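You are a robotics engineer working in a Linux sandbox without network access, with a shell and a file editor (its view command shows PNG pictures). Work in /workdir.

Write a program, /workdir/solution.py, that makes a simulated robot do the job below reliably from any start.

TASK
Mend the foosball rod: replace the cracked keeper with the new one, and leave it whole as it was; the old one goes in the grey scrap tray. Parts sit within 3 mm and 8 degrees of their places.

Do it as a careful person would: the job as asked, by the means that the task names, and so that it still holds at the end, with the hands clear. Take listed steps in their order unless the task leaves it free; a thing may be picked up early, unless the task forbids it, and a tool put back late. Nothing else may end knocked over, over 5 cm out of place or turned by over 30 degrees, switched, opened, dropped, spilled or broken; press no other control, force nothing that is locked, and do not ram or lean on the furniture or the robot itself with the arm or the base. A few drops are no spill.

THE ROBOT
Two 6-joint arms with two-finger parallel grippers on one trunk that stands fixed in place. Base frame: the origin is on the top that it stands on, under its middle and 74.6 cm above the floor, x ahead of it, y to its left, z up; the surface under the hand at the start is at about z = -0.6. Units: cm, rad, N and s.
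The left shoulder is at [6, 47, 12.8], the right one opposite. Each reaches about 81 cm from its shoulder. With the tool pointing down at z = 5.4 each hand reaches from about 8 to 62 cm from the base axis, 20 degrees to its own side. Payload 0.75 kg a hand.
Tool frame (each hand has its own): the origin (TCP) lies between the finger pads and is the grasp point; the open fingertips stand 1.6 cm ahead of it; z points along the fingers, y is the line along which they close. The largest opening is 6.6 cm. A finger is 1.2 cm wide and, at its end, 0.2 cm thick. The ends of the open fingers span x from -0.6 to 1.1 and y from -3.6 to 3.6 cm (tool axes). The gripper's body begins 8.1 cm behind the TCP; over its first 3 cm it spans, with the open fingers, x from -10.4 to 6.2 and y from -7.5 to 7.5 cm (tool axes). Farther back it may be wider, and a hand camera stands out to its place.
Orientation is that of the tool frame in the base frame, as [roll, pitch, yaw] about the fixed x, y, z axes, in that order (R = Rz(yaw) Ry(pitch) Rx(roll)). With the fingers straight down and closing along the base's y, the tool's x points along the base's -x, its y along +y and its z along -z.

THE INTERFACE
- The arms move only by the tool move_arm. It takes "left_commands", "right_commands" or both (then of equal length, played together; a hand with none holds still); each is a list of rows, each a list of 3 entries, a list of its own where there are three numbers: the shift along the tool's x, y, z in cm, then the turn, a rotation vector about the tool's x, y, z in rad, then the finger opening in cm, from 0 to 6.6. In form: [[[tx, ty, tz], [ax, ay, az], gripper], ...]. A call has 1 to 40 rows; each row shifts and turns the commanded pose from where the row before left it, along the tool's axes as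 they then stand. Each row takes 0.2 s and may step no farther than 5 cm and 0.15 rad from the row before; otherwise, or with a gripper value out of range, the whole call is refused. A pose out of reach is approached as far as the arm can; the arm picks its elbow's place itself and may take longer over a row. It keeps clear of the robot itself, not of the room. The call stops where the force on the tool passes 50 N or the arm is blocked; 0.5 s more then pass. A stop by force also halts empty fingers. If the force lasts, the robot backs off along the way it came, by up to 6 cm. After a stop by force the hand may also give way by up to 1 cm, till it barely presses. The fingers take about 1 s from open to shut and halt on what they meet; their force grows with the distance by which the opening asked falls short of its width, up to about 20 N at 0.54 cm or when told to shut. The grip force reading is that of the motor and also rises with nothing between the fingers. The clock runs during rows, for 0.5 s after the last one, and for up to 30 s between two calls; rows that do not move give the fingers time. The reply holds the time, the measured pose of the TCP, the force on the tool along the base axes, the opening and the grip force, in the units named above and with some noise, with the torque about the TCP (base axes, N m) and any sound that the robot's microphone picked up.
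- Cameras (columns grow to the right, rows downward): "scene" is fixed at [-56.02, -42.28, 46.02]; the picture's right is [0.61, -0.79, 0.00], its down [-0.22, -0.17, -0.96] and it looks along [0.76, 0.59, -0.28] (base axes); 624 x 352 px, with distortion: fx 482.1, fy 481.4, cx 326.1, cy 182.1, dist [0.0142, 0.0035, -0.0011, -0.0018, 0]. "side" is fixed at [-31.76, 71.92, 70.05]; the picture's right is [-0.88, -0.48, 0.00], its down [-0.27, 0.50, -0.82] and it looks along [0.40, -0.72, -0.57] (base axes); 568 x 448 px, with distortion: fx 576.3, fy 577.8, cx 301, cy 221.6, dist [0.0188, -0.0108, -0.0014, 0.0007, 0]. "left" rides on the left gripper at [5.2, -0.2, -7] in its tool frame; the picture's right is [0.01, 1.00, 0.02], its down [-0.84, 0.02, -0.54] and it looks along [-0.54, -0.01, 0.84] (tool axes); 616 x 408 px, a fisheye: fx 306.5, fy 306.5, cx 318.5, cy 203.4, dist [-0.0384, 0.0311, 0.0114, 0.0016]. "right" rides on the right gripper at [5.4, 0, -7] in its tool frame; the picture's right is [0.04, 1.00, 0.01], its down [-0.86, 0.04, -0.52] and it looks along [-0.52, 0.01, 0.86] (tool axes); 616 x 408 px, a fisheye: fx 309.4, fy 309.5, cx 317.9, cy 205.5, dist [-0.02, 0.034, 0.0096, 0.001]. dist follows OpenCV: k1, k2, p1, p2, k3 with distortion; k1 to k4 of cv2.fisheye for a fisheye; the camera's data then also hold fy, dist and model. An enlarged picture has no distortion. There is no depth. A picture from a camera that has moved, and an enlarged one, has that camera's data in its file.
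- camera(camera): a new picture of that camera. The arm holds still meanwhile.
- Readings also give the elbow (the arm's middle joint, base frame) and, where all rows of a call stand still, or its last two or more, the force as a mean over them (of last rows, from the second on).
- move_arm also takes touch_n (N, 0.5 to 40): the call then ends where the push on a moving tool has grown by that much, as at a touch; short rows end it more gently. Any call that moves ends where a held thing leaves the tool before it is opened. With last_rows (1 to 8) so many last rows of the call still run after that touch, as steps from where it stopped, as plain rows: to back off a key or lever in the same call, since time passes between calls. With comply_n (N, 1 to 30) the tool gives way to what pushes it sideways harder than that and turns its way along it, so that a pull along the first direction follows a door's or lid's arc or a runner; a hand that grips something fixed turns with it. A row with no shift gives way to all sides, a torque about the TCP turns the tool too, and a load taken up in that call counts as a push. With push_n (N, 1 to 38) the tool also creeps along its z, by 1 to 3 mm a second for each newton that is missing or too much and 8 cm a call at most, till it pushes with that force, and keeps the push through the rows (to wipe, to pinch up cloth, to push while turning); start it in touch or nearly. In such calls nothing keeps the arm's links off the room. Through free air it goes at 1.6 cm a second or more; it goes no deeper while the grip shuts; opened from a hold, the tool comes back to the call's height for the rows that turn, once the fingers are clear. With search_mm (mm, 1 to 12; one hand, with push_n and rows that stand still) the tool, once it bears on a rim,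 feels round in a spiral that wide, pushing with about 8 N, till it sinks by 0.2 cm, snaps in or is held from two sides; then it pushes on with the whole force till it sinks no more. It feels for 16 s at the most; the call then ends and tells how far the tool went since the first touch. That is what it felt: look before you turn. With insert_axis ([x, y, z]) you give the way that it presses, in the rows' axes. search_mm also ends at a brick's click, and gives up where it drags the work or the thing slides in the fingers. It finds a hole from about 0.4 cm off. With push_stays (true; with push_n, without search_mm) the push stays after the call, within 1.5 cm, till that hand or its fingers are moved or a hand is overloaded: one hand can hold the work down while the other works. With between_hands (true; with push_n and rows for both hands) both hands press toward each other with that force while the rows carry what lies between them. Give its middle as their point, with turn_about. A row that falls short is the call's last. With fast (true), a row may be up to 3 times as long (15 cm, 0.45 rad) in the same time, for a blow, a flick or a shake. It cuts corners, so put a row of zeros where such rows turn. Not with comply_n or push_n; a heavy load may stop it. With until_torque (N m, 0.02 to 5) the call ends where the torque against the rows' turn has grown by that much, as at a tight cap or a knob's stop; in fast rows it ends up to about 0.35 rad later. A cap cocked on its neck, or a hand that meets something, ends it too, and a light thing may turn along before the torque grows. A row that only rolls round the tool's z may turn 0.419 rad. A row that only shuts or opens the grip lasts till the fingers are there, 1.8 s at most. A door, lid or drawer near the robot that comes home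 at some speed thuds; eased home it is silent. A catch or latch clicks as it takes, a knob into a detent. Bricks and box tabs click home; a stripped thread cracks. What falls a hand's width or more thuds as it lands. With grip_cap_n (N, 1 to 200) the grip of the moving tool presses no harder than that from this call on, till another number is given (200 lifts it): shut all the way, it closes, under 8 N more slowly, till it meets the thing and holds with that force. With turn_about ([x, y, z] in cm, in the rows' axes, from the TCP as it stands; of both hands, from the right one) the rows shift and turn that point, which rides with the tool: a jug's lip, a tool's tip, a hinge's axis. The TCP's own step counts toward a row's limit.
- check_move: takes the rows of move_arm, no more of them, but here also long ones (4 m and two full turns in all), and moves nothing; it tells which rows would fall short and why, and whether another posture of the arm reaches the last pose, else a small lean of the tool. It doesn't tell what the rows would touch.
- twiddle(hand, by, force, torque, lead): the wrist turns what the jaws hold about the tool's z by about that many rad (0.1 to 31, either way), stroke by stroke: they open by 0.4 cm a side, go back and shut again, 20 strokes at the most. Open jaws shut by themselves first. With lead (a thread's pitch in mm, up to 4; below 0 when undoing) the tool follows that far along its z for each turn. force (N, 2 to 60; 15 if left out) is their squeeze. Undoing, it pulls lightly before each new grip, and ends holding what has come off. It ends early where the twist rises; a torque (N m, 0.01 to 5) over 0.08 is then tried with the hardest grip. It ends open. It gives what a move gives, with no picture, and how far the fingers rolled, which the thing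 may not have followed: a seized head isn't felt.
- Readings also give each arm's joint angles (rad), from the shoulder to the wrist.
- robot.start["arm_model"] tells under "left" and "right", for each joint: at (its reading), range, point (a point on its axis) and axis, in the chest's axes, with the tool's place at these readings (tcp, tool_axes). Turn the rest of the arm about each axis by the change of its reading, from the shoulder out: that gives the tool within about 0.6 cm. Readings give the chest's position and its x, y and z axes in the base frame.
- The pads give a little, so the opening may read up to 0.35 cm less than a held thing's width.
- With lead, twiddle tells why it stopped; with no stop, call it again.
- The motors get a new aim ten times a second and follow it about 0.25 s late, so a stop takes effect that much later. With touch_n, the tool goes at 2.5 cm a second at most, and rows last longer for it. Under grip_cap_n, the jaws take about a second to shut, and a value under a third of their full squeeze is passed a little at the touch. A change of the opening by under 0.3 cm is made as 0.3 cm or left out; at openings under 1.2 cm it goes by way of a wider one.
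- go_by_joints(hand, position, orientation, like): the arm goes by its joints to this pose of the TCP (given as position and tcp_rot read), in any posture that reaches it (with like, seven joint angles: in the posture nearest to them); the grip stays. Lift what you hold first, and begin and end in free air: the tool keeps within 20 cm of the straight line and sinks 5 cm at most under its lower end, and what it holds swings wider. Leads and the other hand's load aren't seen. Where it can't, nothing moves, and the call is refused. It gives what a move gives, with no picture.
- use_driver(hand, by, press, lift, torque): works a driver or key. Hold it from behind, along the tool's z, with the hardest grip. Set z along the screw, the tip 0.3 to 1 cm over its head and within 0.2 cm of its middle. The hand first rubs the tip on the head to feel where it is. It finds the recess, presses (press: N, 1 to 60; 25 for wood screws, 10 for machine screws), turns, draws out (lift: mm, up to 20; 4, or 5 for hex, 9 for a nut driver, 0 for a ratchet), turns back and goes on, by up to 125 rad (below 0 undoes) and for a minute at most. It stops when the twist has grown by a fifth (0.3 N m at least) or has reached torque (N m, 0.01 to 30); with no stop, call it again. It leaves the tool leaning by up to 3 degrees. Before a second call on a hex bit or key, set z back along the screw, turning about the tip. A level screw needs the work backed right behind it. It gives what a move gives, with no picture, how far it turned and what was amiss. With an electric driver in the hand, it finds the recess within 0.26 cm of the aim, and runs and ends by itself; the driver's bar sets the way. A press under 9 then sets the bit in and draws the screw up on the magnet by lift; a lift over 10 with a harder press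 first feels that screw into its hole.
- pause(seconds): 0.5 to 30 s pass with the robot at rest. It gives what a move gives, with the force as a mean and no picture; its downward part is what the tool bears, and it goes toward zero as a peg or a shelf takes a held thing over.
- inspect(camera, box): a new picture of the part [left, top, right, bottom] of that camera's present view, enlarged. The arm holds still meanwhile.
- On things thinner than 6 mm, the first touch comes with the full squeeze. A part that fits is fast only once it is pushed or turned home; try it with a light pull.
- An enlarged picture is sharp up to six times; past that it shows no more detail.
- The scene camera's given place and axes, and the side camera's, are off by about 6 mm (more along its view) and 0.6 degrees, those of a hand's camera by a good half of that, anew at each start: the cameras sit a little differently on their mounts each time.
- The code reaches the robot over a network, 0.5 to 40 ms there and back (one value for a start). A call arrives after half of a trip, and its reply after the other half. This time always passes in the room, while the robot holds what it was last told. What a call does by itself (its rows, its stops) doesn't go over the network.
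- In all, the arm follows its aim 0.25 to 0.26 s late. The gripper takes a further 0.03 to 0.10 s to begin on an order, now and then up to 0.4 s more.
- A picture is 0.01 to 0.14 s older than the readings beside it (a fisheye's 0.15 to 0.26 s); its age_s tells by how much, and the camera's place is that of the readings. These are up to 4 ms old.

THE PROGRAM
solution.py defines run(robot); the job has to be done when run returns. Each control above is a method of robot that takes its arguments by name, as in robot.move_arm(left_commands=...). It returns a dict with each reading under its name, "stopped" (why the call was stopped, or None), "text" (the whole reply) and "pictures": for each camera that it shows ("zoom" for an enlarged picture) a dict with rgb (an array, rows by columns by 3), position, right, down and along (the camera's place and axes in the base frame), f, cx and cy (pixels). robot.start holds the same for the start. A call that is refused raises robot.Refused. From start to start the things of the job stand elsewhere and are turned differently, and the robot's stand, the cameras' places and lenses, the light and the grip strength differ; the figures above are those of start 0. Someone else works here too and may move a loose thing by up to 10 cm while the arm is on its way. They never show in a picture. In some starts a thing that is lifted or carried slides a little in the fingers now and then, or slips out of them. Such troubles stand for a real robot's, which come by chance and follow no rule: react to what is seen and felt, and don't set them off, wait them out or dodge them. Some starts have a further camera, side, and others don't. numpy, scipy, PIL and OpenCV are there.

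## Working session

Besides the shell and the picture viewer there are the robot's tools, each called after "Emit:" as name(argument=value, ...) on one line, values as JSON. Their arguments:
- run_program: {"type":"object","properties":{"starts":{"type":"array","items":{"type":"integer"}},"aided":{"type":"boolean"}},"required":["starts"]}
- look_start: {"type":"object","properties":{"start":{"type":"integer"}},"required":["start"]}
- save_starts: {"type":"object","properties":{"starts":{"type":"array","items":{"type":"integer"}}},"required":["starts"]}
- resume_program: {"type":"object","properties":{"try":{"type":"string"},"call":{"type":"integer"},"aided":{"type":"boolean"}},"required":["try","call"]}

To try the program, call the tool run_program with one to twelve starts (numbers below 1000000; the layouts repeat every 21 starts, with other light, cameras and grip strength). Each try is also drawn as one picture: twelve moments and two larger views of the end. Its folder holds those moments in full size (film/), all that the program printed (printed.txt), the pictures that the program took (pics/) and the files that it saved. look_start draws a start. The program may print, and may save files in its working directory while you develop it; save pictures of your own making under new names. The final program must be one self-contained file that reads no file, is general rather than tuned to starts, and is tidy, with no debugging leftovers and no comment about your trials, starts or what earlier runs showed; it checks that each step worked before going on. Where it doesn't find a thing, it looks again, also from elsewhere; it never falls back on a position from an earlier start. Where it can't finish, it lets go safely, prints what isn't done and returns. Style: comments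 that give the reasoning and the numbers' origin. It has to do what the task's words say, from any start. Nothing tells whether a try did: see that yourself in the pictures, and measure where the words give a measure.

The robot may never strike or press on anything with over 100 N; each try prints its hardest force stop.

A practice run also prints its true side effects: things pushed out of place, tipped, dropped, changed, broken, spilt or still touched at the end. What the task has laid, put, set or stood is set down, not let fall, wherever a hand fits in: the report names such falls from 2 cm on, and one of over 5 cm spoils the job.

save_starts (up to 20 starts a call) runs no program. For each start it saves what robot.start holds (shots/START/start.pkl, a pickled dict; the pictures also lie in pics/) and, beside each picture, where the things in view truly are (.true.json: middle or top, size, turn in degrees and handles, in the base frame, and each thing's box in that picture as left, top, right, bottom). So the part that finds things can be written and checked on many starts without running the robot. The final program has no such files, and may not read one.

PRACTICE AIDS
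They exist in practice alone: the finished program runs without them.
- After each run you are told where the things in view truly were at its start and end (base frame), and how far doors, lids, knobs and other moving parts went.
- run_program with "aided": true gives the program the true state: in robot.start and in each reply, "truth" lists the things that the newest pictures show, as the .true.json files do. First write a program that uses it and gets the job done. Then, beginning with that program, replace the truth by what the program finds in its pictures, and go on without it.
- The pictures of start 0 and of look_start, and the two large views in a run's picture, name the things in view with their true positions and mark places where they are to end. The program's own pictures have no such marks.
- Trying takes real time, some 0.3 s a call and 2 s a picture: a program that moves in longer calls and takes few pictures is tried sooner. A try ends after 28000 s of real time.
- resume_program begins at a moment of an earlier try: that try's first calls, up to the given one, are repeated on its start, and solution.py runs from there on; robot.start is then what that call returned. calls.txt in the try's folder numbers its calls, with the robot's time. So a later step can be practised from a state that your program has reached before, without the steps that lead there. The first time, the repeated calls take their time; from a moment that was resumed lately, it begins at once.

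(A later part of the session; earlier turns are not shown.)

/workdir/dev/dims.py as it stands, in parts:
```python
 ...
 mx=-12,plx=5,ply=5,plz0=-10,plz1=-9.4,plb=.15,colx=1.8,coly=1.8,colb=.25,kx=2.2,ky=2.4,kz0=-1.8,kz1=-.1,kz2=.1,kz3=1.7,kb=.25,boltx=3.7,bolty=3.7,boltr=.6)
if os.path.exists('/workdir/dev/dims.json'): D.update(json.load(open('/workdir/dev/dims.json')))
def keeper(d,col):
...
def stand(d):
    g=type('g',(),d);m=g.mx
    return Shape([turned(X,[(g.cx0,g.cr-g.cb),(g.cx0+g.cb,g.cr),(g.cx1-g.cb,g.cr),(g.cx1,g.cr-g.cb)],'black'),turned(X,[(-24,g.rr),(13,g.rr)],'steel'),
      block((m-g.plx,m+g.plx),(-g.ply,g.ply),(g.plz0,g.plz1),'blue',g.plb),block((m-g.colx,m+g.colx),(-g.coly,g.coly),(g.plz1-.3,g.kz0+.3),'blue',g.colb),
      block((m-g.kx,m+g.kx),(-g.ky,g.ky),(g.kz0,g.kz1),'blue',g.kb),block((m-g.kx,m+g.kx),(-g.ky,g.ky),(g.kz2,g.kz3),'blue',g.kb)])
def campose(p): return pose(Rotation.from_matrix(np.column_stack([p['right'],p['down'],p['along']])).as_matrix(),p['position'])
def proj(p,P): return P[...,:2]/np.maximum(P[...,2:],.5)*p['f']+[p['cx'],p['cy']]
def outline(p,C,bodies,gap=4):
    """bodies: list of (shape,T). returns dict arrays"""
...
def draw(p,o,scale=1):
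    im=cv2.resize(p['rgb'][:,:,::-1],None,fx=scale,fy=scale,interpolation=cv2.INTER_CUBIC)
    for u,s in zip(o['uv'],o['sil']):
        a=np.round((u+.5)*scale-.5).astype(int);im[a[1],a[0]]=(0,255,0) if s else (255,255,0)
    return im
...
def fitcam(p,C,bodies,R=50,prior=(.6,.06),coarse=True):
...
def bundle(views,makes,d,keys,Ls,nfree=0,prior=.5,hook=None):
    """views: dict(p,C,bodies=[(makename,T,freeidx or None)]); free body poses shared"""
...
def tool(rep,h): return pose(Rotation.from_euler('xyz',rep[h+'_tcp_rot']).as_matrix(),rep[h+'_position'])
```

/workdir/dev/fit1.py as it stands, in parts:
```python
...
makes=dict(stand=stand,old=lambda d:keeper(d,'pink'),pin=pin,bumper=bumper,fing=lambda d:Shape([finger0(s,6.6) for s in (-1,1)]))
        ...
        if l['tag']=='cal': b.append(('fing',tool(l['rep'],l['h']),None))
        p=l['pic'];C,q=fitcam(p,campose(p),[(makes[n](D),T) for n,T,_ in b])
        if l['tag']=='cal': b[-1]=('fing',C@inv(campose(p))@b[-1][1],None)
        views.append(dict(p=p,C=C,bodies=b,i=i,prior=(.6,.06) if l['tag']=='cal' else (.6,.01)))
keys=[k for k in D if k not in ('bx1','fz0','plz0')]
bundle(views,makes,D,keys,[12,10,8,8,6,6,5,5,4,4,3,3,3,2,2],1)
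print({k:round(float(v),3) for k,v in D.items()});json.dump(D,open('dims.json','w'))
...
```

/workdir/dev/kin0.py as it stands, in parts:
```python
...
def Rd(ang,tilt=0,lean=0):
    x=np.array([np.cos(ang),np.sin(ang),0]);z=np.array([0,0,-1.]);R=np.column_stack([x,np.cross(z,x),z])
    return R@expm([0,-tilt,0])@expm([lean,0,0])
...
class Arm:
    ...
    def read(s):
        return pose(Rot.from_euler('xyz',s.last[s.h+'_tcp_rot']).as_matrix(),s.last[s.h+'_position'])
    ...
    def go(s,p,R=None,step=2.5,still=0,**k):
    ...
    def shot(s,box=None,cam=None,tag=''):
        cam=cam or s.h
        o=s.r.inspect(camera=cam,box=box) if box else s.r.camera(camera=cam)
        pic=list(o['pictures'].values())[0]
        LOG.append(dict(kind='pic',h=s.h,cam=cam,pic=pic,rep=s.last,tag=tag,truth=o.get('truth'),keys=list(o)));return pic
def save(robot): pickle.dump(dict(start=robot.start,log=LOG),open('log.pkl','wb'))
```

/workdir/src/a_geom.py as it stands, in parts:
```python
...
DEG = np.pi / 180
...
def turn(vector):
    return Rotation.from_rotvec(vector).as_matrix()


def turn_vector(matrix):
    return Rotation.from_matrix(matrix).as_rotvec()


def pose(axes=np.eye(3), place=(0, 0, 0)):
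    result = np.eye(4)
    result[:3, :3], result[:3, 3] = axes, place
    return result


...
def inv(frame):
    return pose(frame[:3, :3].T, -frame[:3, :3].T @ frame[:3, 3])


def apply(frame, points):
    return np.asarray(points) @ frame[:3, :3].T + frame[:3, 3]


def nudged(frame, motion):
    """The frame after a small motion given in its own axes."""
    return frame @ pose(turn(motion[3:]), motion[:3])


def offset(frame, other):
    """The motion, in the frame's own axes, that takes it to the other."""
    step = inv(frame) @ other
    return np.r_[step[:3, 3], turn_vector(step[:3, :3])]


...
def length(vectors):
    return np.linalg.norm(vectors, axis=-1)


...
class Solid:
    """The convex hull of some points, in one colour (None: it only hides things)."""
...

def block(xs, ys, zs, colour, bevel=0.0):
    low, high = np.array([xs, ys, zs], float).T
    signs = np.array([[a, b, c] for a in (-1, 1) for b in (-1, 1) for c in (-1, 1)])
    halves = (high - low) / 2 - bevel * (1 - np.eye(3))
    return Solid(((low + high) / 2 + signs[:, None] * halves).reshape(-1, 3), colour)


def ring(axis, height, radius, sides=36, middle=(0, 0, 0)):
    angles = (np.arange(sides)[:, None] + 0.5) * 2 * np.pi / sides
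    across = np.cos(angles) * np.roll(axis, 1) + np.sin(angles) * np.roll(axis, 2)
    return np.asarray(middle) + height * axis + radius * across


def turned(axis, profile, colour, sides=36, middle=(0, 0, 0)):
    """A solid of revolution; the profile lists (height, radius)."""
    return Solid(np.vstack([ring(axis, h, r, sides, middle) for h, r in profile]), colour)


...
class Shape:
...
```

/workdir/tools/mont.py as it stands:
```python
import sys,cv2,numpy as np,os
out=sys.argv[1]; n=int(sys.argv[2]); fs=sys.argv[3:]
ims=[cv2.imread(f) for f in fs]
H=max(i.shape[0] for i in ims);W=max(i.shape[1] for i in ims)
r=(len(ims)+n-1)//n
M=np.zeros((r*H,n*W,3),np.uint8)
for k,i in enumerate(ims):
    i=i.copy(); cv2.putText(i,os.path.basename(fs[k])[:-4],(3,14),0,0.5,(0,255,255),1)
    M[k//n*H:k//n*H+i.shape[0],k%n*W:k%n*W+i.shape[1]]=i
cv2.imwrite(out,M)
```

View /workdir/pics/a.png

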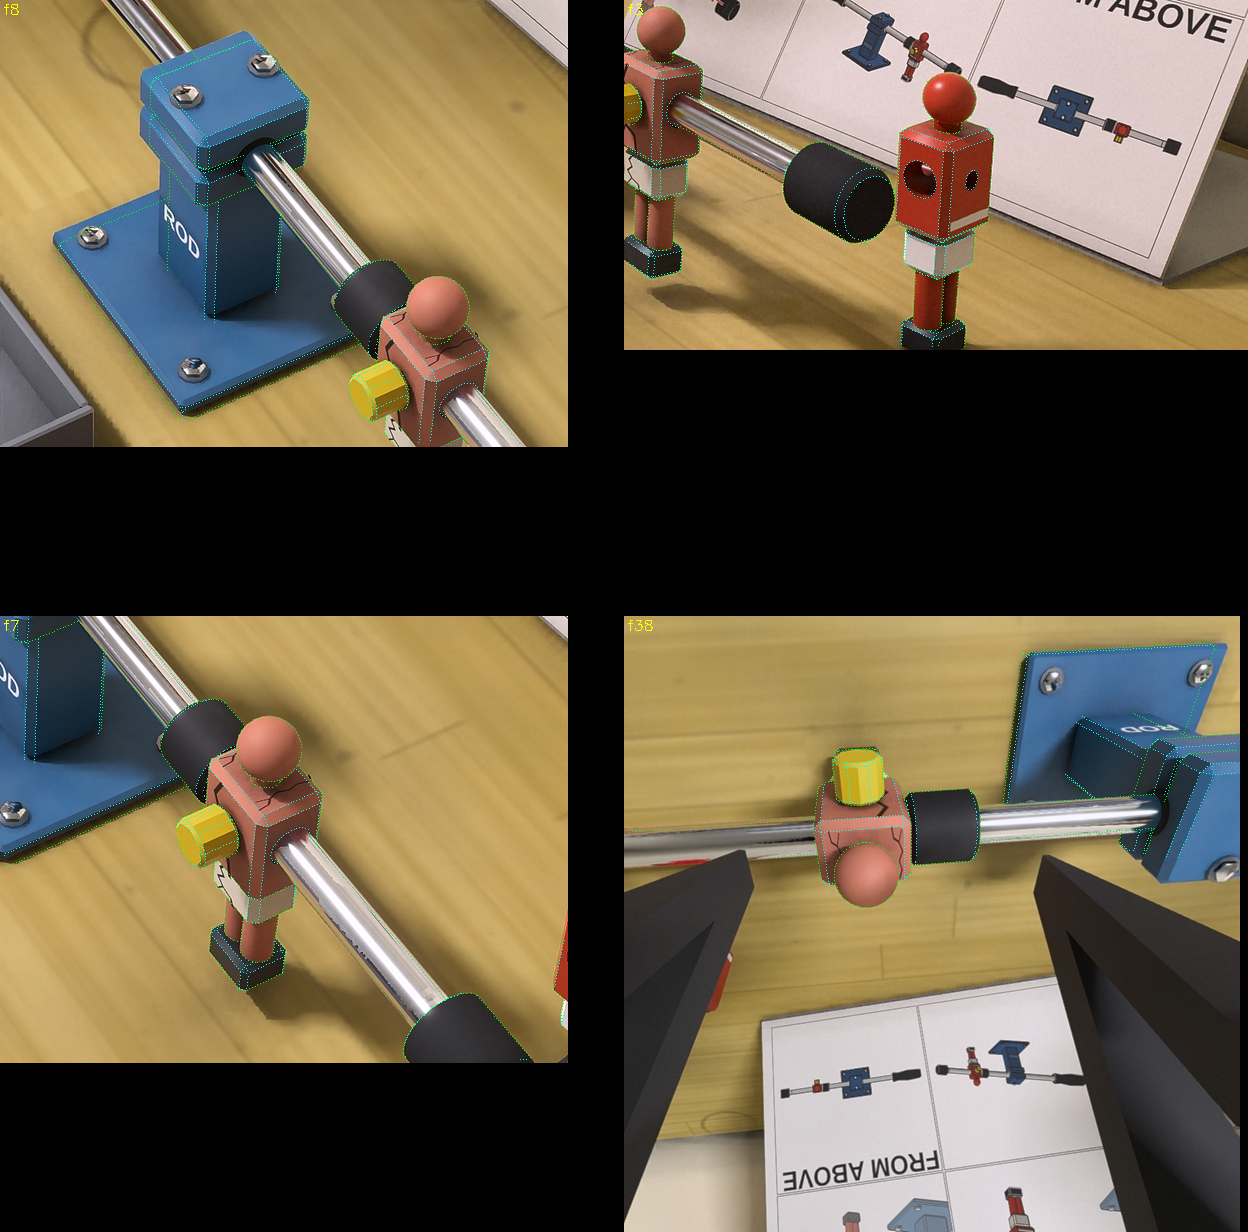

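```bash
cd /workdir/dev; cat > crop.py <<'E'
from dims import *
import pickle
L=pickle.load(open('/workdir/runs/005_start15/log.pkl','rb'));pics=[l for l in L['log'] if l['kind']=='pic']
V={v['i']:v for v in pickle.load(open('views15.pkl','rb'))}
F=pose(turn(Z*-94*DEG),[19.03,-1.47,9.28]);N=pose(turn(Z*6*DEG),[26.6,-12.2,7.93])
ims=[]
for i,P,r in [(0,apply(F,[0,-2,0]),2),(7,apply(F,[0,-2,0]),2),(37,apply(F,[0,-2,0]),2),(16,apply(F,[0,-1,0]),2.5),(3,N[:3,3],2.5),(36,apply(F,[12,0,0]),2.5),(8,apply(F,[-10,-4,-9.6]),2),(10,N[:3,3],2.5)]:
    p=pics[i]['pic'];Q=apply(inv(V[i]['C']),P);uv=proj(p,Q);k=r*p['f']/Q[2];s=160/k
    ims.append(cv2.warpAffine(p['rgb'][:,:,::-1],np.array([[s,0,160-s*uv[0]],[0,s,160-s*uv[1]]]),(320,320),flags=cv2.INTER_CUBIC))
cv2.imwrite('/workdir/pics/a.png',np.vstack([np.hstack(ims[:4]),np.hstack(ims[4:])]))
E
python3 crop.py
```

```text
(no output)
```

View /workdir/pics/a.png

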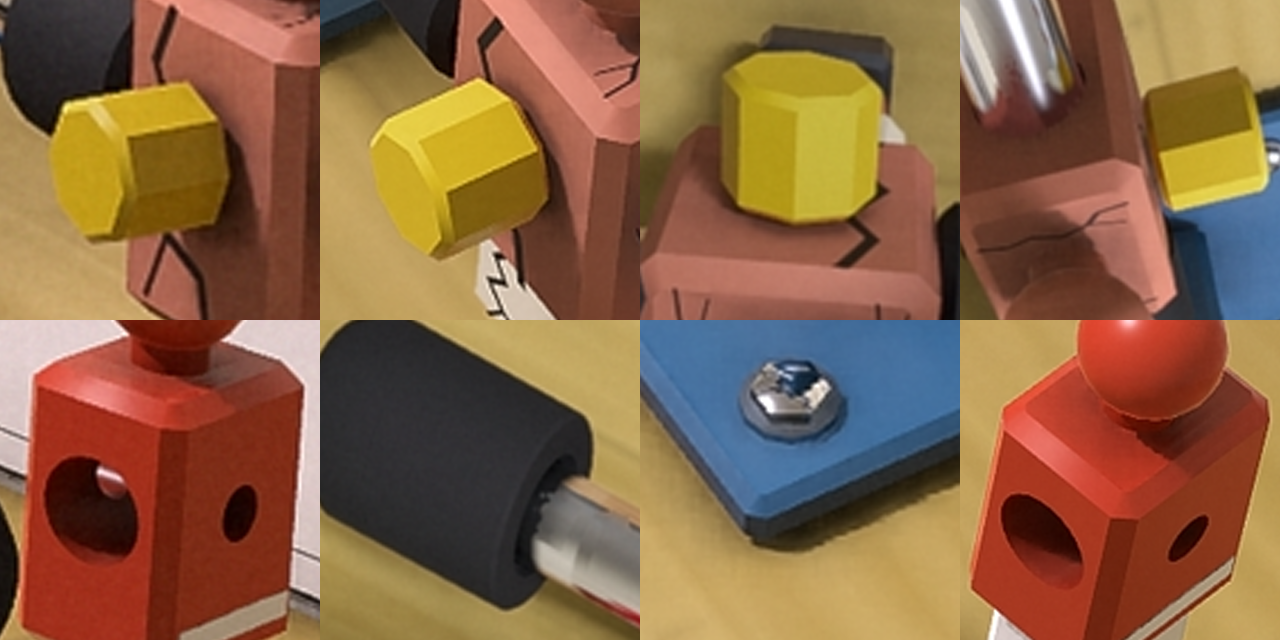

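```bash
cd /workdir; python3 - <<'E'
import re
s=open('src/a_geom.py').read()
a=s.index('def block(');b=s.index('def ring(')
s=s[:a]+'''def block(xs, ys, zs, colour, cut=0.0, bevel=0.0):
    """A box with its upright edges cut off and its top and bottom bevelled."""
    points = []
    for z, inset in (zs[0], bevel), (zs[0] + bevel, 0), (zs[1] - bevel, 0), (zs[1], bevel):
        corner = max(cut - 0.59 * inset, 0)  # 0.59 = 2 - sqrt(2), for a cut at 45 degrees
        for x, sx in (xs[0] + inset, 1), (xs[1] - inset, -1):
            for y, sy in (ys[0] + inset, 1), (ys[1] - inset, -1):
                points += [(x + sx * corner, y, z), (x, y + sy * corner, z)]
    return Solid(points, colour)


'''+s[b:]
s=s.replace("(np.arange(sides)[:, None] + 0.5) * 2","np.arange(sides)[:, None] * 2")
open('src/a_geom.py','w').write(s)
s=open('dev/dims.py').read()
for k in ['tb','sb','fb','plb','colb','kb']: s=s.replace(f',g.{k})',f',g.{k}c,g.{k})')
s=s.replace("(g.plz0,g.plz1),'blue'","(g.plz2,g.plz1),'blue'").replace("turned(X,[(-24,","block((m-g.padx,m+g.padx),(-g.padx,g.padx),(g.plz0,g.plz2),None),turned(X,[(-24,")
s=s.replace("if os.path.exists","D.update(tbc=.3,sbc=.3,fbc=.25,plbc=.3,colbc=.3,kbc=.3,padx=4.9,plz2=-9.85)\nif os.path.exists",1)
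open('dev/dims.py','w').write(s)
s=open('dev/fit1.py').read()
s=re.sub(r"D.update\(.*\)","D.update(fz0=-8.6,tz0=-2.6,tz1=2.,hz=3.35,hr=1.15,sz0=-4.6,sz1=-2.6,fz1=-7.2,pr=.95,pb=.13,py0=-3.13,py1=-1.43,rr=.78,bore=.88,bb0=.1,plx=5,ply=5,plz1=-9.2,plb=.2,plz2=-9.85,padx=4.9,lr=.55,lx=.6)",s)
s=s.replace("[12,10,8,8,6,6,5,5,4,4,3,3,3,2,2]","[6,5,5,4,4,4,3,3,3,3,2,2,2,2]").replace("('bx1','fz0','plz0')","('bx1','plz0','colb','padx')")
open('dev/fit1.py','w').write(s)
E
cd dev; python3 fit1.py | tail -3
cat > armerr.py <<'E'
from dims import *
import pickle,kin0
np.set_printoptions(linewidth=200,suppress=True)
L=pickle.load(open('/workdir/runs/005_start15/log.pkl','rb'));pics=[l for l in L['log'] if l['kind']=='pic']
V=pickle.load(open('views15.pkl','rb'))
for h in ['right','left']:
    k=kin0.Kin(L['start'],h)
    for v in V:
        l=pics[v['i']]
        if l['tag']!='cal' or l['h']!=h: continue
        T=tool(l['rep'],h);q=np.array(l['rep'][h+'_joint angles'])[kin0.J6];Tk,J=k.fk(q,True)
        M=inv(T)@campose(l['pic']);Tt=v['C']@inv(M)
        e=np.r_[Tt[:3,3]-T[:3,3],turn_vector(Tt[:3,:3]@T[:3,:3].T)]
        print(h[0],round(v['q'],2),q.round(1),'fk',length(Tk[:3,3]-T[:3,3]).round(2),'e',e[:3].round(2),(e[3:]/DEG).round(1),'dq',(np.linalg.solve(J,e)*1e3).round(0))
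E
python3 armerr.py
```

```text
2 q 0.831 0.421 max step 0.026
{'tx': 1.802, 'ty': 1.403, 'tz0': -2.648, 'tz1': 1.954, 'tb': 0.306, 'nr': 0.588, 'hz': 3.342, 'hr': 1.142, 'sx': 1.411, 'sy': 1.052, 'sz0': -4.561, 'sz1': -2.729, 'sb': 0.202, 'lx': 0.544, 'lr': 0.621, 'fx': 1.205, 'fy': 0.995, 'fz0': -8.667, 'fz1': -7.256, 'fb': 0.203, 'bore': 0.838, 'hole': 0.43, 'pr': 0.953, 'py0': -3.118, 'py1': -1.532, 'pb': 0.113, 'cr': 1.489, 'cx0': -4.611, 'cx1': -1.827, 'cb': 0.21, 'rr': 0.781, 'br': 1.593, 'bx0': 10.868, 'bx1': 14.25, 'bb0': 0.027, 'bb1': 0.256, 'mx': -14.888, 'plx': 5.17, 'ply': 5.004, 'plz0': -10.0, 'plz1': -9.34, 'plb': -0.007, 'colx': 2.036, 'coly': 1.768, 'colb': 0.297, 'kx': 2.36, 'ky': 2.605, 'kz0': -1.949, 'kz1': -0.12, 'kz2': 0.089, 'kz3': 1.944, 'kb': 0.297, 'boltx': 3.7, 'bolty': 3.7, 'boltr': 0.6, 'tbc': 0.304, 'sbc': 0.303, 'fbc': 0.201, 'plbc': 0.007, 'colbc': 0.294, 'kbc': 0.302, 'padx': 4.9, 'plz2': -9.84}
[0.84, 0.79, 0.91, 0.96, 0.88, 0.89, 0.77, 0.94, 0.97, 0.87, 0.9, 0.91, 0.87, 0.93, 0.89, 0.9, 0.94, 0.91, 0.9, 0.92, 0.93, 0.91, 0.92, 0.91, 0.94, 0.87, 0.93, 0.96, 0.92, 0.9, 0.88, 0.92, 0.92, 0.8, 0.84, 0.96, 0.89, 0.89, 0.94, 0.78, 0.69, 0.9, 0.5, 0.87, 0.8, 0.89, 0.87, 0.46, 0.68, 0.78, 0.42, 0.73, 0.56, 0.8, 0.77, 0.83, 0.69, 0.48, 0.71, 0.54, 0.75, 0.92]
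r 0.9 [ 1.1  0.   1.7  0.2  1.  -0.5] fk 0.07 e [ 0.23  0.15 -0.56] [-0.2  2.8 -2.1] dq [-17.  20.  -6.  36.   8.  17.]
r 0.91 [ 1.3  0.   1.6  0.   1.5 -0.7] fk 0.01 e [ 0.   -0.13 -0.69] [-0.8  2.5 -2.1] dq [-22.  12.   8.  38.   4.  13.]
r 0.87 [ 1.2 -0.   1.8  0.   1.  -0. ] fk 0.06 e [ 0.28 -0.04 -0.74] [-0.3  2.7 -2.2] dq [-24.  17.   2.  41.   0.   7.]
r 0.93 [ 1.4  0.   1.6 -0.2  1.6  0.4] fk 0.04 e [ 0.22 -0.46 -0.82] [-0.5  2.1 -2.4] dq [-28.   4.  18.  35.  -5.  12.]
r 0.89 [ 1.2 -0.1  1.9  0.1  1.  -1.1] fk 0.01 e [ 0.07  0.07 -0.58] [-0.7  2.7 -2.2] dq [-17.  21.  -5.  34.  11.  17.]
r 0.9 [ 1.3  0.1  1.5 -0.2  1.6 -0.2] fk 0.07 e [ 0.2  -0.39 -0.84] [-0.3  2.2 -2.3] dq [-27.   6.  16.  36.  -4.  13.]
r 0.94 [ 1.4  0.1  1.5 -0.2  1.5  0.7] fk 0.04 e [ 0.34 -0.43 -0.89] [-0.5  2.1 -2.3] dq [-28.   4.  19.  35.  -7.  13.]
r 0.91 [ 1.3 -0.1  1.7 -0.1  1.5 -0.4] fk 0.04 e [ 0.05 -0.26 -0.79] [-0.4  2.3 -2.4] dq [-25.  10.  12.  36.  -1.  14.]
r 0.9 [ 1.3 -0.1  1.9 -0.3  1.1  0.5] fk 0.08 e [ 0.44 -0.3  -0.94] [-0.2  2.4 -2.7] dq [-32.  15.   6.  38.  -5.   9.]
r 0.92 [1.1 0.  1.5 0.  1.7 0.1] fk 0.07 e [-0.07 -0.22 -0.66] [-0.3  2.1 -2. ] dq [-20.   5.  19.  34.  -3.  16.]
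r 0.93 [1.1 0.2 1.4 0.1 1.8 0. ] fk 0.04 e [-0.07 -0.25 -0.59] [-0.4  2.1 -1.9] dq [-19.   2.  22.  33.  -4.  16.]
r 0.91 [ 1.1 -0.2  1.9 -0.   1.1  0.1] fk 0.05 e [ 0.14 -0.08 -0.78] [-0.   2.5 -2.5] dq [-24.  16.   6.  38.  -4.  12.]
r 0.92 [ 1.4 -0.1  1.8 -0.1  1.3 -0.7] fk 0.04 e [ 0.09 -0.1  -0.75] [-0.9  2.5 -2.2] dq [-22.  16.   2.  37.   8.  14.]
r 0.91 [ 1.  -0.1  1.8  0.4  1.4 -1.1] fk 0.04 e [-0.26  0.31 -0.27] [-0.6  2.6 -1.8] dq [-5. 16. -2. 30.  7. 31.]
r 0.94 [ 1.3  0.   1.6 -0.   1.6 -0.7] fk 0.06 e [-0.09 -0.34 -0.69] [-0.7  2.1 -2.2] dq [-21.   6.  17.  35.  -0.  15.]
r 0.87 [ 1.3  0.2  1.5 -0.   1.6 -0.5] fk 0.04 e [ 0.06 -0.31 -0.71] [-0.7  2.2 -2.2] dq [-22.   7.  16.  36.  -1.  14.]
r 0.93 [ 1.3  0.   1.6 -0.1  1.3  0.4] fk 0.04 e [ 0.25 -0.17 -0.83] [-0.3  2.5 -2.2] dq [-25.  12.   8.  38.  -1.  11.]
r 0.96 [ 1.1 -0.1  1.7  0.3  1.5 -1.1] fk 0.02 e [-0.26  0.04 -0.48] [-0.3  2.2 -1.8] dq [-10.   8.  13.  31.  -3.  19.]
r 0.92 [ 1.4  0.1  1.5 -0.1  1.4 -0.9] fk 0.03 e [ 0.12 -0.26 -0.82] [-0.9  2.4 -2.3] dq [-21.  13.   7.  36.   6.  15.]
r 0.9 [ 1.3  0.2  1.3 -0.   1.7 -0.5] fk 0.02 e [ 0.05 -0.3  -0.74] [-0.5  2.2 -2. ] dq [-21.   4.  20.  35.  -4.  16.]
r 0.88 [ 1.1 -0.2  1.9  0.3  1.1 -0.6] fk 0.05 e [ 0.    0.2  -0.55] [-0.2  2.8 -2.1] dq [-16.  19.   2.  38.   1.  15.]
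r 0.92 [ 1.3  0.2  1.4 -0.   1.6  0.4] fk 0.09 e [ 0.17 -0.4  -0.74] [-0.3  2.1 -2.2] dq [-24.   0.  24.  35.  -9.  13.]
r 0.92 [ 1.4  0.4  1.2 -0.1  1.8  1. ] fk 0.08 e [ 0.33 -0.53 -0.76] [-0.4  1.9 -2.1] dq [-25.  -6.  33.  35. -13.  16.]
r 0.8 [1.3 0.4 1.2 0.1 1.4 1.2] fk 0.08 e [ 0.28 -0.32 -0.72] [-0.4  2.2 -2. ] dq [-21.   1.  24.  35. -11.  11.]
r 0.84 [ 1.4  0.3  1.3 -0.   1.4  1.4] fk 0.07 e [ 0.31 -0.38 -0.78] [-0.3  2.2 -2.1] dq [-22.  -0.  25.  35. -11.  13.]
r 0.96 [ 1.3  0.5  1.  -0.   1.8  0.9] fk 0.03 e [ 0.32 -0.5  -0.71] [-0.4  2.  -1.9] dq [-23.  -8.  39.  35. -15.  13.]
r 0.89 [1.3 0.6 0.7 0.1 2.  1.7] fk 0.04 e [ 0.18 -0.63 -0.46] [-0.1  1.8 -1.6] dq [-19. -33.  78.  31. -36.  10.]
r 0.89 [ 1.4  0.5  1.  -0.1  1.9  1.4] fk 0.03 e [ 0.3  -0.64 -0.66] [-0.5  1.8 -1.9] dq [-22. -16.  50.  33. -20.  15.]
r 0.94 [ 1.4  0.3  1.3 -0.1  1.5  1.8] fk 0.07 e [ 0.27 -0.53 -0.81] [-0.5  2.  -2.1] dq [-23.  -5.  31.  33. -12.  15.]
r 0.78 [1.4 0.4 1.  0.  1.6 1.6] fk 0.04 e [ 0.26 -0.52 -0.82] [ 0.1  2.  -1.5] dq [-21. -21.  62.  33. -35.   9.]
l 0.69 [1.3 0.2 1.5 0.  1.6 1.3] fk 0.05 e [0.6  0.4  0.54] [ 3.4  0.5 -1.1] dq [-11.  31. -56. -13.  85. -26.]
l 0.9 [1.3 0.4 1.1 0.1 1.6 1.8] fk 0.03 e [0.83 0.61 0.25] [ 3.8  0.1 -1. ] dq [-16.  42. -79. -10. 105. -25.]
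l 0.5 [ 1.3  0.   1.7 -0.   1.4  0.8] fk 0.01 e [ 0.36  0.81 -1.02] [ 3.9 -1.  -0.4] dq [  3.  21.   9. -34.  31.  -0.]
l 0.87 [1.3 0.3 1.1 0.1 1.8 0.5] fk 0.07 e [0.57 1.19 0.55] [ 3.9  0.  -1. ] dq [-11.  15. -38. -17.  92. -21.]
l 0.8 [ 1.4  0.4  1.  -0.   1.8  1.6] fk 0.03 e [0.75 0.52 0.4 ] [ 4.1 -0.  -0.5] dq [-12.  45. -78. -17. 103. -25.]
l 0.89 [1.3 0.2 1.4 0.  1.4 0.4] fk 0.03 e [0.5  1.35 0.24] [ 3.9 -0.  -0.8] dq [-12.   4. -18. -15.  80. -25.]
l 0.87 [1.3 0.4 1.2 0.2 1.6 0.3] fk 0.06 e [0.61 1.33 0.54] [ 3.7  0.1 -1.6] dq [-13.  10. -32. -19.  92. -18.]
l 0.46 [ 1.4  0.2  1.5 -0.1  1.6  0.5] fk 0.07 e [ 0.69  1.18 -0.5 ] [ 3.2 -2.8 -1.1] dq [  7.  -3.  31. -61.  16.  -8.]
l 0.68 [1.2 0.2 1.5 0.2 1.6 0.2] fk 0.07 e [0.66 1.12 0.21] [ 3.   0.9 -1.5] dq [-21.  13. -21. -10.  73. -30.]
l 0.78 [ 1.3  0.6  0.7 -0.   2.1  1.7] fk 0.06 e [0.78 0.4  0.48] [ 4.   0.3 -0.4] dq [ -12.   79. -145.  -18.  135.  -26.]
l 0.42 [ 1.3  0.2  1.5 -0.1  1.6  0.4] fk 0.03 e [ 0.74  1.13 -0.24] [ 3.2 -1.8 -1.2] dq [ -2.   1.  14. -46.  31. -20.]
l 0.73 [ 1.4  0.7  0.6 -0.1  2.1  0.7] fk 0.06 e [0.36 0.86 0.63] [ 4.2 -0.4 -0.2] dq [ -2.  48. -94. -30. 116. -23.]
l 0.56 [ 1.4  0.2  1.5 -0.1  1.6  1. ] fk 0.05 e [ 0.53  1.03 -0.94] [ 3.7 -1.3 -0.4] dq [ -0.  15.  22. -35.  24.  -5.]
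l 0.8 [ 1.4  0.4  1.2 -0.2  1.8  0.6] fk 0.04 e [0.5  1.08 0.55] [ 3.9  0.  -0.2] dq [-10.  12. -27. -17.  79. -25.]
l 0.77 [1.2 0.2 1.4 0.2 1.7 1.3] fk 0.05 e [0.59 0.41 0.65] [ 3.   0.8 -1.3] dq [-12.  33. -62. -10.  87. -23.]
l 0.83 [ 1.4  0.3  1.3 -0.1  1.7  0.5] fk 0.05 e [0.49 1.15 0.58] [ 4.  -0.1 -0.2] dq [ -9.  10. -25. -19.  80. -25.]
l 0.69 [1.3 0.2 1.5 0.  1.7 1.6] fk 0.05 e [0.74 0.29 0.58] [ 3.4  0.2 -1. ] dq [-12.  35. -59. -17.  83. -28.]
l 0.48 [ 1.2 -0.1  1.7  0.1  1.3  1.1] fk 0.05 e [ 0.66  0.78 -0.31] [ 3.3  1.1 -1.2] dq [-27.  24. -23.   3.  63. -42.]
l 0.71 [ 1.3 -0.1  1.8  0.1  1.1  1.2] fk 0.02 e [0.56 0.97 0.13] [ 3.9  0.1 -1.2] dq [-17.  13. -30.  -9.  85. -32.]
l 0.54 [ 1.4  0.3  1.4 -0.1  1.6  1.3] fk 0.04 e [ 0.7 -0.   0.1] [ 6.7 -0.3  1. ] dq [  -4.   86. -115.  -27.  145.   -4.]
l 0.75 [1.3 0.3 1.3 0.  1.6 0.7] fk 0.05 e [0.53 1.13 0.39] [ 3.9  0.1 -0.9] dq [-11.  13. -32. -15.  87. -23.]
l 0.92 [1.4 0.4 1.1 0.  1.6 1.8] fk 0.05 e [0.87 0.62 0.26] [ 3.9 -0.  -0.9] dq [-16.  36. -68. -11. 100. -27.]
```

```bash
cd /workdir/dev; python3 - <<'E'
s=open('fit1.py').read()
import re
s=re.sub(r"D.update\(.*\)","D.update(mx=-14.65,kx=2.2,colx=1.8,coly=1.8,plx=5,ply=5,plz1=-9.25,plb=.2,plbc=.3,bb0=.12,plz2=-9.85)",s)
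s=s.replace("p=l['pic'];C,q=fitcam(p,campose(p),","p=l['pic'];C0=campose(p)\n        if l['tag']=='cal' and l['h']=='left':\n            T=tool(l['rep'],'left');C0=pose(turn(np.array([3.8,0,-.9])*DEG)@T[:3,:3],T[:3,3]+[.6,.8,.4])@inv(T)@C0\n        C,q=fitcam(p,C0,").replace("for n,T,_ in b])","for n,T,_ in b[:5]]+[(makes[n](D),C0@inv(campose(p))@T) for n,T,_ in b[5:]],R=50 if l['h']=='right' else 20)")
s=s.replace("bundle(views,makes,D,keys,[6,5,5,4,4,4,3,3,3,3,2,2,2,2],1)","bundle(views,makes,D,keys,[4,3,3],1);views=[v for v in views if v['q']>.72];bundle(views,makes,D,keys,[4,3,3,3,2,2,2,2],1)").replace("'colb',","'colb','plb','plbc',")
open('fit1.py','w').write(s)
E
python3 fit1.py | tail -3
cat > armerr.py <<'E'
from dims import *
import pickle,kin0
np.set_printoptions(linewidth=200,suppress=True)
L=pickle.load(open('/workdir/runs/005_start15/log.pkl','rb'));pics=[l for l in L['log'] if l['kind']=='pic']
V=pickle.load(open('views15.pkl','rb'))
for flex in (0,1):
  A=[];b=[];hs=[]
  for hi,h in enumerate(['right','left']):
    k=kin0.Kin(L['start'],h)
    for v in V:
        l=pics[v['i']]
        if l['tag']!='cal' or l['h']!=h or v['q']<.8: continue
        T=tool(l['rep'],h);q=np.array(l['rep'][h+'_joint angles'])[kin0.J6];Tk,J=k.fk(q,True)
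        M=inv(T)@campose(l['pic']);Tt=v['C']@inv(M)
        e=np.r_[Tt[:3,3]-T[:3,3],turn_vector(Tt[:3,:3]@T[:3,:3].T)]
        P,Ax=k.lastP,k.lastA;ms=[(.8,(P[1]+P[2])/2,1),(.8,(P[2]+P[4])/2,2),(.8,P[5],5)]
        tau=np.array([sum(np.cross(c-P[i],[0,0,-m*.098])@Ax[i] for m,c,j in ms if j>=i) for i in range(6)])
        a=np.zeros((6,4+30));a[:3,:3]=np.eye(3);a[:,3]=np.r_[np.cross(Z,T[:3,3]-[19,-1.5,0]),Z];o=4+15*hi
        a[:,o:o+6]=J;a[:3,o+6:o+9]=T[:3,:3];a[3:,o+9:o+12]=T[:3,:3];a[:,o+12:o+15]=(J*tau)[:,[1,2,4]]*flex
        A.append(a);b.append(e);hs.append(h)
  A=np.array(A);b=np.array(b);w=np.array([20,20,20,400,400,400.]);pr=np.r_[.05,.05,.05,.005,([.03]*6+[.3]*3+[.004]*3+[.01,.01,.03])*2]
  x=np.linalg.lstsq(np.vstack([(A*w[:,None]).reshape(-1,34),np.diag(1/pr)]),np.r_[(b*w).ravel(),np.zeros(34)],rcond=None)[0]
  r=b-A@x;r[:,3:]/=DEG;print(x[:4].round(3));print(x[4:].reshape(2,-1).round(3))
  for h in ['right','left']: print(h,r[np.array(hs)==h].std(0).round(3),np.abs(r[np.array(hs)==h]).max(0).round(3))
E
python3 armerr.py
```

```text
2 q 0.878 0.742 max step 0.003
{'tx': 1.801, 'ty': 1.402, 'tz0': -2.647, 'tz1': 1.952, 'tb': 0.305, 'nr': 0.586, 'hz': 3.336, 'hr': 1.141, 'sx': 1.403, 'sy': 1.05, 'sz0': -4.601, 'sz1': -2.696, 'sb': 0.243, 'lx': 0.542, 'lr': 0.619, 'fx': 1.195, 'fy': 0.993, 'fz0': -8.654, 'fz1': -7.246, 'fb': 0.203, 'bore': 0.836, 'hole': 0.43, 'pr': 0.952, 'py0': -3.116, 'py1': -1.531, 'pb': 0.112, 'cr': 1.489, 'cx0': -4.6, 'cx1': -1.827, 'cb': 0.205, 'rr': 0.779, 'br': 1.591, 'bx0': 10.876, 'bx1': 14.25, 'bb0': 0.024, 'bb1': 0.256, 'mx': -14.667, 'plx': 5.191, 'ply': 5.01, 'plz0': -10.0, 'plz1': -9.183, 'plb': 0.2, 'colx': 1.849, 'coly': 1.773, 'colb': 0.297, 'kx': 2.174, 'ky': 2.598, 'kz0': -1.95, 'kz1': -0.104, 'kz2': 0.101, 'kz3': 1.947,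 'kb': 0.301, 'boltx': 3.7, 'bolty': 3.7, 'boltr': 0.6, 'tbc': 0.303, 'sbc': 0.301, 'fbc': 0.193, 'plbc': 0.3, 'colbc': 0.291, 'kbc': 0.302, 'padx': 4.9, 'plz2': -9.56}
[0.81, 0.81, 0.89, 0.95, 0.91, 0.89, 0.95, 0.96, 0.88, 0.87, 0.9, 0.85, 0.93, 0.9, 0.88, 0.94, 0.89, 0.95, 0.92, 0.92, 0.93, 0.92, 0.9, 0.95, 0.87, 0.92, 0.97, 0.94, 0.91, 0.88, 0.92, 0.91, 0.81, 0.84, 0.96, 0.9, 0.89, 0.93, 0.78, 0.91, 0.85, 0.8, 0.9, 0.87, 0.77, 0.79, 0.75, 0.76, 0.79, 0.74, 0.81, 0.75, 0.92]
[ 0.105 -0.04   0.035 -0.001]
[[-0.017  0.     0.002  0.034  0.015  0.017 -0.116 -0.062  0.733 -0.003 -0.     0.     0.     0.    -0.   ]
 [-0.02   0.015 -0.017 -0.016  0.066 -0.03   0.461 -0.31  -0.446 -0.004  0.002  0.001 -0.    -0.    -0.   ]]
right [0.017 0.024 0.018 0.047 0.063 0.04 ] [0.044 0.069 0.042 0.101 0.241 0.114]
left [0.047 0.029 0.04  0.154 0.147 0.051] [0.104 0.041 0.083 0.302 0.213 0.085]
[ 0.1   -0.038  0.036 -0.001]
[[-0.017 -0.    -0.001  0.034  0.015  0.017 -0.118 -0.061  0.728 -0.003 -0.     0.     0.     0.001 -0.002]
 [-0.02   0.011 -0.02  -0.016  0.068 -0.031  0.473 -0.316 -0.387 -0.003  0.003  0.001  0.001  0.     0.012]]
right [0.017 0.024 0.018 0.043 0.064 0.039] [0.045 0.069 0.042 0.097 0.24  0.113]
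left [0.042 0.026 0.042 0.156 0.14  0.062] [0.092 0.051 0.086 0.309 0.198 0.101]
```

```bash
cd /workdir/dev; cat > fitf.py <<'E'
from dims import *
import pickle
L=pickle.load(open('/workdir/runs/005_start15/log.pkl','rb'));pics=[l for l in L['log'] if l['kind']=='pic']
d=dict(w0=.4,w1=1.6,t0=.17,t1=1.3,y0=0.,y1=0.05,g=1.)
def mk(gap):
    return lambda d:Shape([Solid([[x,s*(gap/2+y),z] for z,w,t,y0 in ((1.6,d['w0'],d['t0'],d['y0']),(-2.4,d['w1'],d['t1'],d['y1'])) for x in (-w,w) for y in (y0,t)],'black') for s in (-1,1)]+[block((-2.3,2.3),sorted([s*(gap/2-.2),s*(gap/2+2)]),(-7,-2.2),None) for s in (-1,1)])
makes={};views=[]
mounts={'right':[-0.116,-0.062,0.733,-.003,0,0],'left':[.461,-.31,-.446,-.004,.002,.001]}
sel=[l for l in pics if l['tag']=='finger'][:10]+[l for l in pics if l['tag']=='cal' and l['h']=='left'][:6]+[l for l in pics if l['tag']=='cal' and l['h']=='right'][:3]
for i,l in enumerate(sel):
    h=l['h'];gap=l['rep'][h+'_finger_gap'];makes[gap]=mk(gap);p=l['pic'];C=nudged(np.eye(4),np.array(mounts[h]))@inv(tool(l['rep'],h))@campose(p)
    views.append(dict(p=p,C=C,C0=C,prior=(.003,.0003),bodies=[(gap,np.eye(4),int(h=='left'))]))
print(list(makes))
bundle(views,makes,d,list(d)[:-1],[40,40,30,30,20,20,20,12,12,8,8,5,5,4,4,3,3,2,2,2],2,prior=.05)
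print(d);print(offset(np.eye(4),views[0]['bodies'][0][1]).round(3),offset(np.eye(4),views[10]['bodies'][0][1]).round(3),[round(v['q'],2) for v in views])
for j,i in enumerate([0,7,10]):
    v=views[i];cv2.imwrite(f"/workdir/pics/f{j}.png",draw(v['p'],outline(v['p'],v['C'],[(makes[n](d),T) for n,T,_ in v['bodies']],2)))
E
python3 fitf.py | tail -4; cd ..; python3 tools/mont.py pics/a.png 3 pics/f{0,1,2}.png
```

```text
2 q 0.824 0.61 max step 0.003
2 q 0.82 0.616 max step 0.004
{'w0': np.float64(0.5070953727880804), 'w1': np.float64(1.9509165221816358), 't0': np.float64(0.138380107485587), 't1': np.float64(0.8526830239240416), 'y0': np.float64(-0.010095864429005624), 'y1': np.float64(0.4108357095944086), 'g': 1.0}
[ 0.329 -0.003  0.013 -0.003  0.008 -0.003] [ 0.332  0.087 -0.007  0.002  0.013  0.   ] [np.float64(0.73), np.float64(0.97), np.float64(0.85), np.float64(0.93), np.float64(0.92), np.float64(0.81), np.float64(0.89), np.float64(0.83), np.float64(0.83), np.float64(0.75), np.float64(0.86), np.float64(0.73), np.float64(0.82), np.float64(0.82), np.float64(0.94), np.float64(0.84), np.float64(0.77), np.float64(0.62), np.float64(0.69)]
```

View /workdir/pics/a.png

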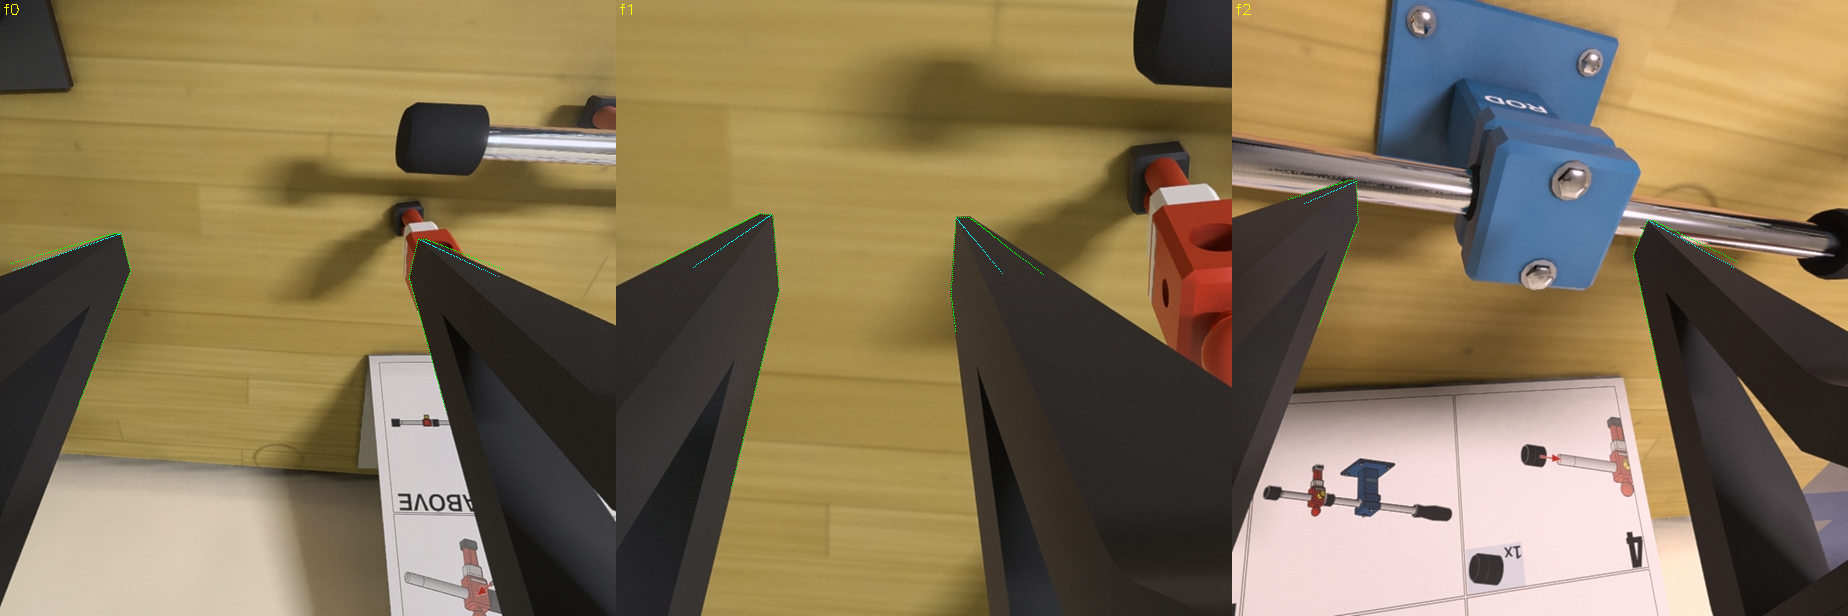

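```bash
cd /workdir/dev; python3 - <<'E'
s=open('fitf.py').read()
a=s.index('d=dict');b=s.index('makes={}')
s=s[:a]+'''d=dict(a0=-.18,b0=.84,a1=-1.65,b1=2.0,t0=.15,t1=1.1,y0=0.,y1=0.4,g=1.)
def mk(gap):
    def f(d):
        sh=Shape([Solid([[x,s*(gap/2+y),z] for z,a,b,t,y0 in ((1.6,d['a0'],d['b0'],d['t0'],d['y0']),(-2.4,d['a1'],d['b1'],d['t1'],d['y1'])) for x in (a,b) for y in (y0,t)],'black') for s in (-1,1)])
        k=sh.edges[:,:2,2].max(1)>0;sh.edges=sh.edges[k];sh.colours=sh.colours[k];sh.middles=sh.middles[k];sh.sharp=sh.sharp[k];return sh
    return f
'''+s[b:]
s=s.replace("int(h=='left'))]))","0 if h=='left' else None)]))").replace("2,2,2],2,","2,2,2],1,").replace("[40,40,30,30,20,20,20,","[20,20,20,20,20,12,12,")
open('fitf.py','w').write(s)
E
python3 fitf.py | tail -3 | sed 's/np.float64//g'
cd ..; cat > solution.py <<'E'
import sys;sys.path.insert(0,'/workdir/dev')
from kin0 import *
def proj(p, X):
    d=np.array(X)-np.array(p['position'])
    c=np.array([d@np.array(p['right']),d@np.array(p['down']),d@np.array(p['along'])])
    return p['cx']+p['f']*c[0]/c[2], p['cy']+p['f']*c[1]/c[2], c[2]
def run(robot):
    T={t['name']:t for t in robot.start['truth'] if 'centre' in t}
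    K=np.array(T['cracked keeper']['centre'])+[0,0,2.1];yaw=np.radians(T['cracked keeper']['yaw']);u=np.array([np.cos(yaw),np.sin(yaw),0]);Z=np.array([0,0,1.]);v=np.cross(Z,u)
    R=Arm(robot,'right');L=Arm(robot,'left')
    L.go([L.p[0],L.p[1],32]);L.go([22,30,32]);R.go([R.p[0],R.p[1],32]);R.go([22,-28,32])
    for cam in ['scene','side']:
        p=robot.start['pictures'][cam];H,W=p['rgb'].shape[:2]
        for X,r in [(K-3*u-3*Z,13),(T['new keeper']['centre'],9)]:
            a,b,z=proj(p,X);k=r*p['f']/z
            R.shot([int(max(0,a-k)),int(max(0,b-k)),int(min(W,a+k)),int(min(H,b+k))],cam,'fixed')
    box=[148,35,488,375]
    R.go(K+u*10+Z*16,Rd(yaw),still=2);R.shot(box,tag='cal');R.shot(tag='fish')
    R.go(K+u*4+Z*12-2*v,Rd(yaw-1.2),still=2);R.shot(box,tag='cal')
    R.go([18,-28,25])
    L.go(K-u*7+Z*16-2*v,Rd(yaw-1.57),still=2);L.shot(box,tag='cal')
    L.go([8,20,20],Rd(np.pi,-.4),still=2);L.shot(box,tag='tray');L.shot(tag='fish')
    rng=np.random.default_rng(0);p0=np.array([14,-18,20.]);R.go(p0);print('FINE')
    for i in range(12):
        R.go(p0+rng.uniform(-1,1,3)*(1.5 if i<6 else .5))
        R.go(R.p);R.go(R.p,still=10)
    save(robot)
E
```

```text
2 q 0.778 0.61 max step 0.012
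{'a0': (-0.16381700615443556), 'b0': (0.8832908286699461), 'a1': (-1.5931863432649331), 'b1': (2.3372368636930867), 't0': (0.04367827189499843), 't1': (0.7962486865547175), 'y0': (-0.012824750913148424), 'y1': (0.39588999148009696), 'g': 1.0}
[0. 0. 0. 0. 0. 0.] [-0.     0.092 -0.055  0.004  0.02   0.006] [(0.66), (0.92), (0.74), (0.85), (0.8), (0.8), (0.78), (0.75), (0.87), (0.83), (0.82), (0.71), (0.81), (0.8), (0.85), (0.79), (0.72), (0.61), (0.67)]
```

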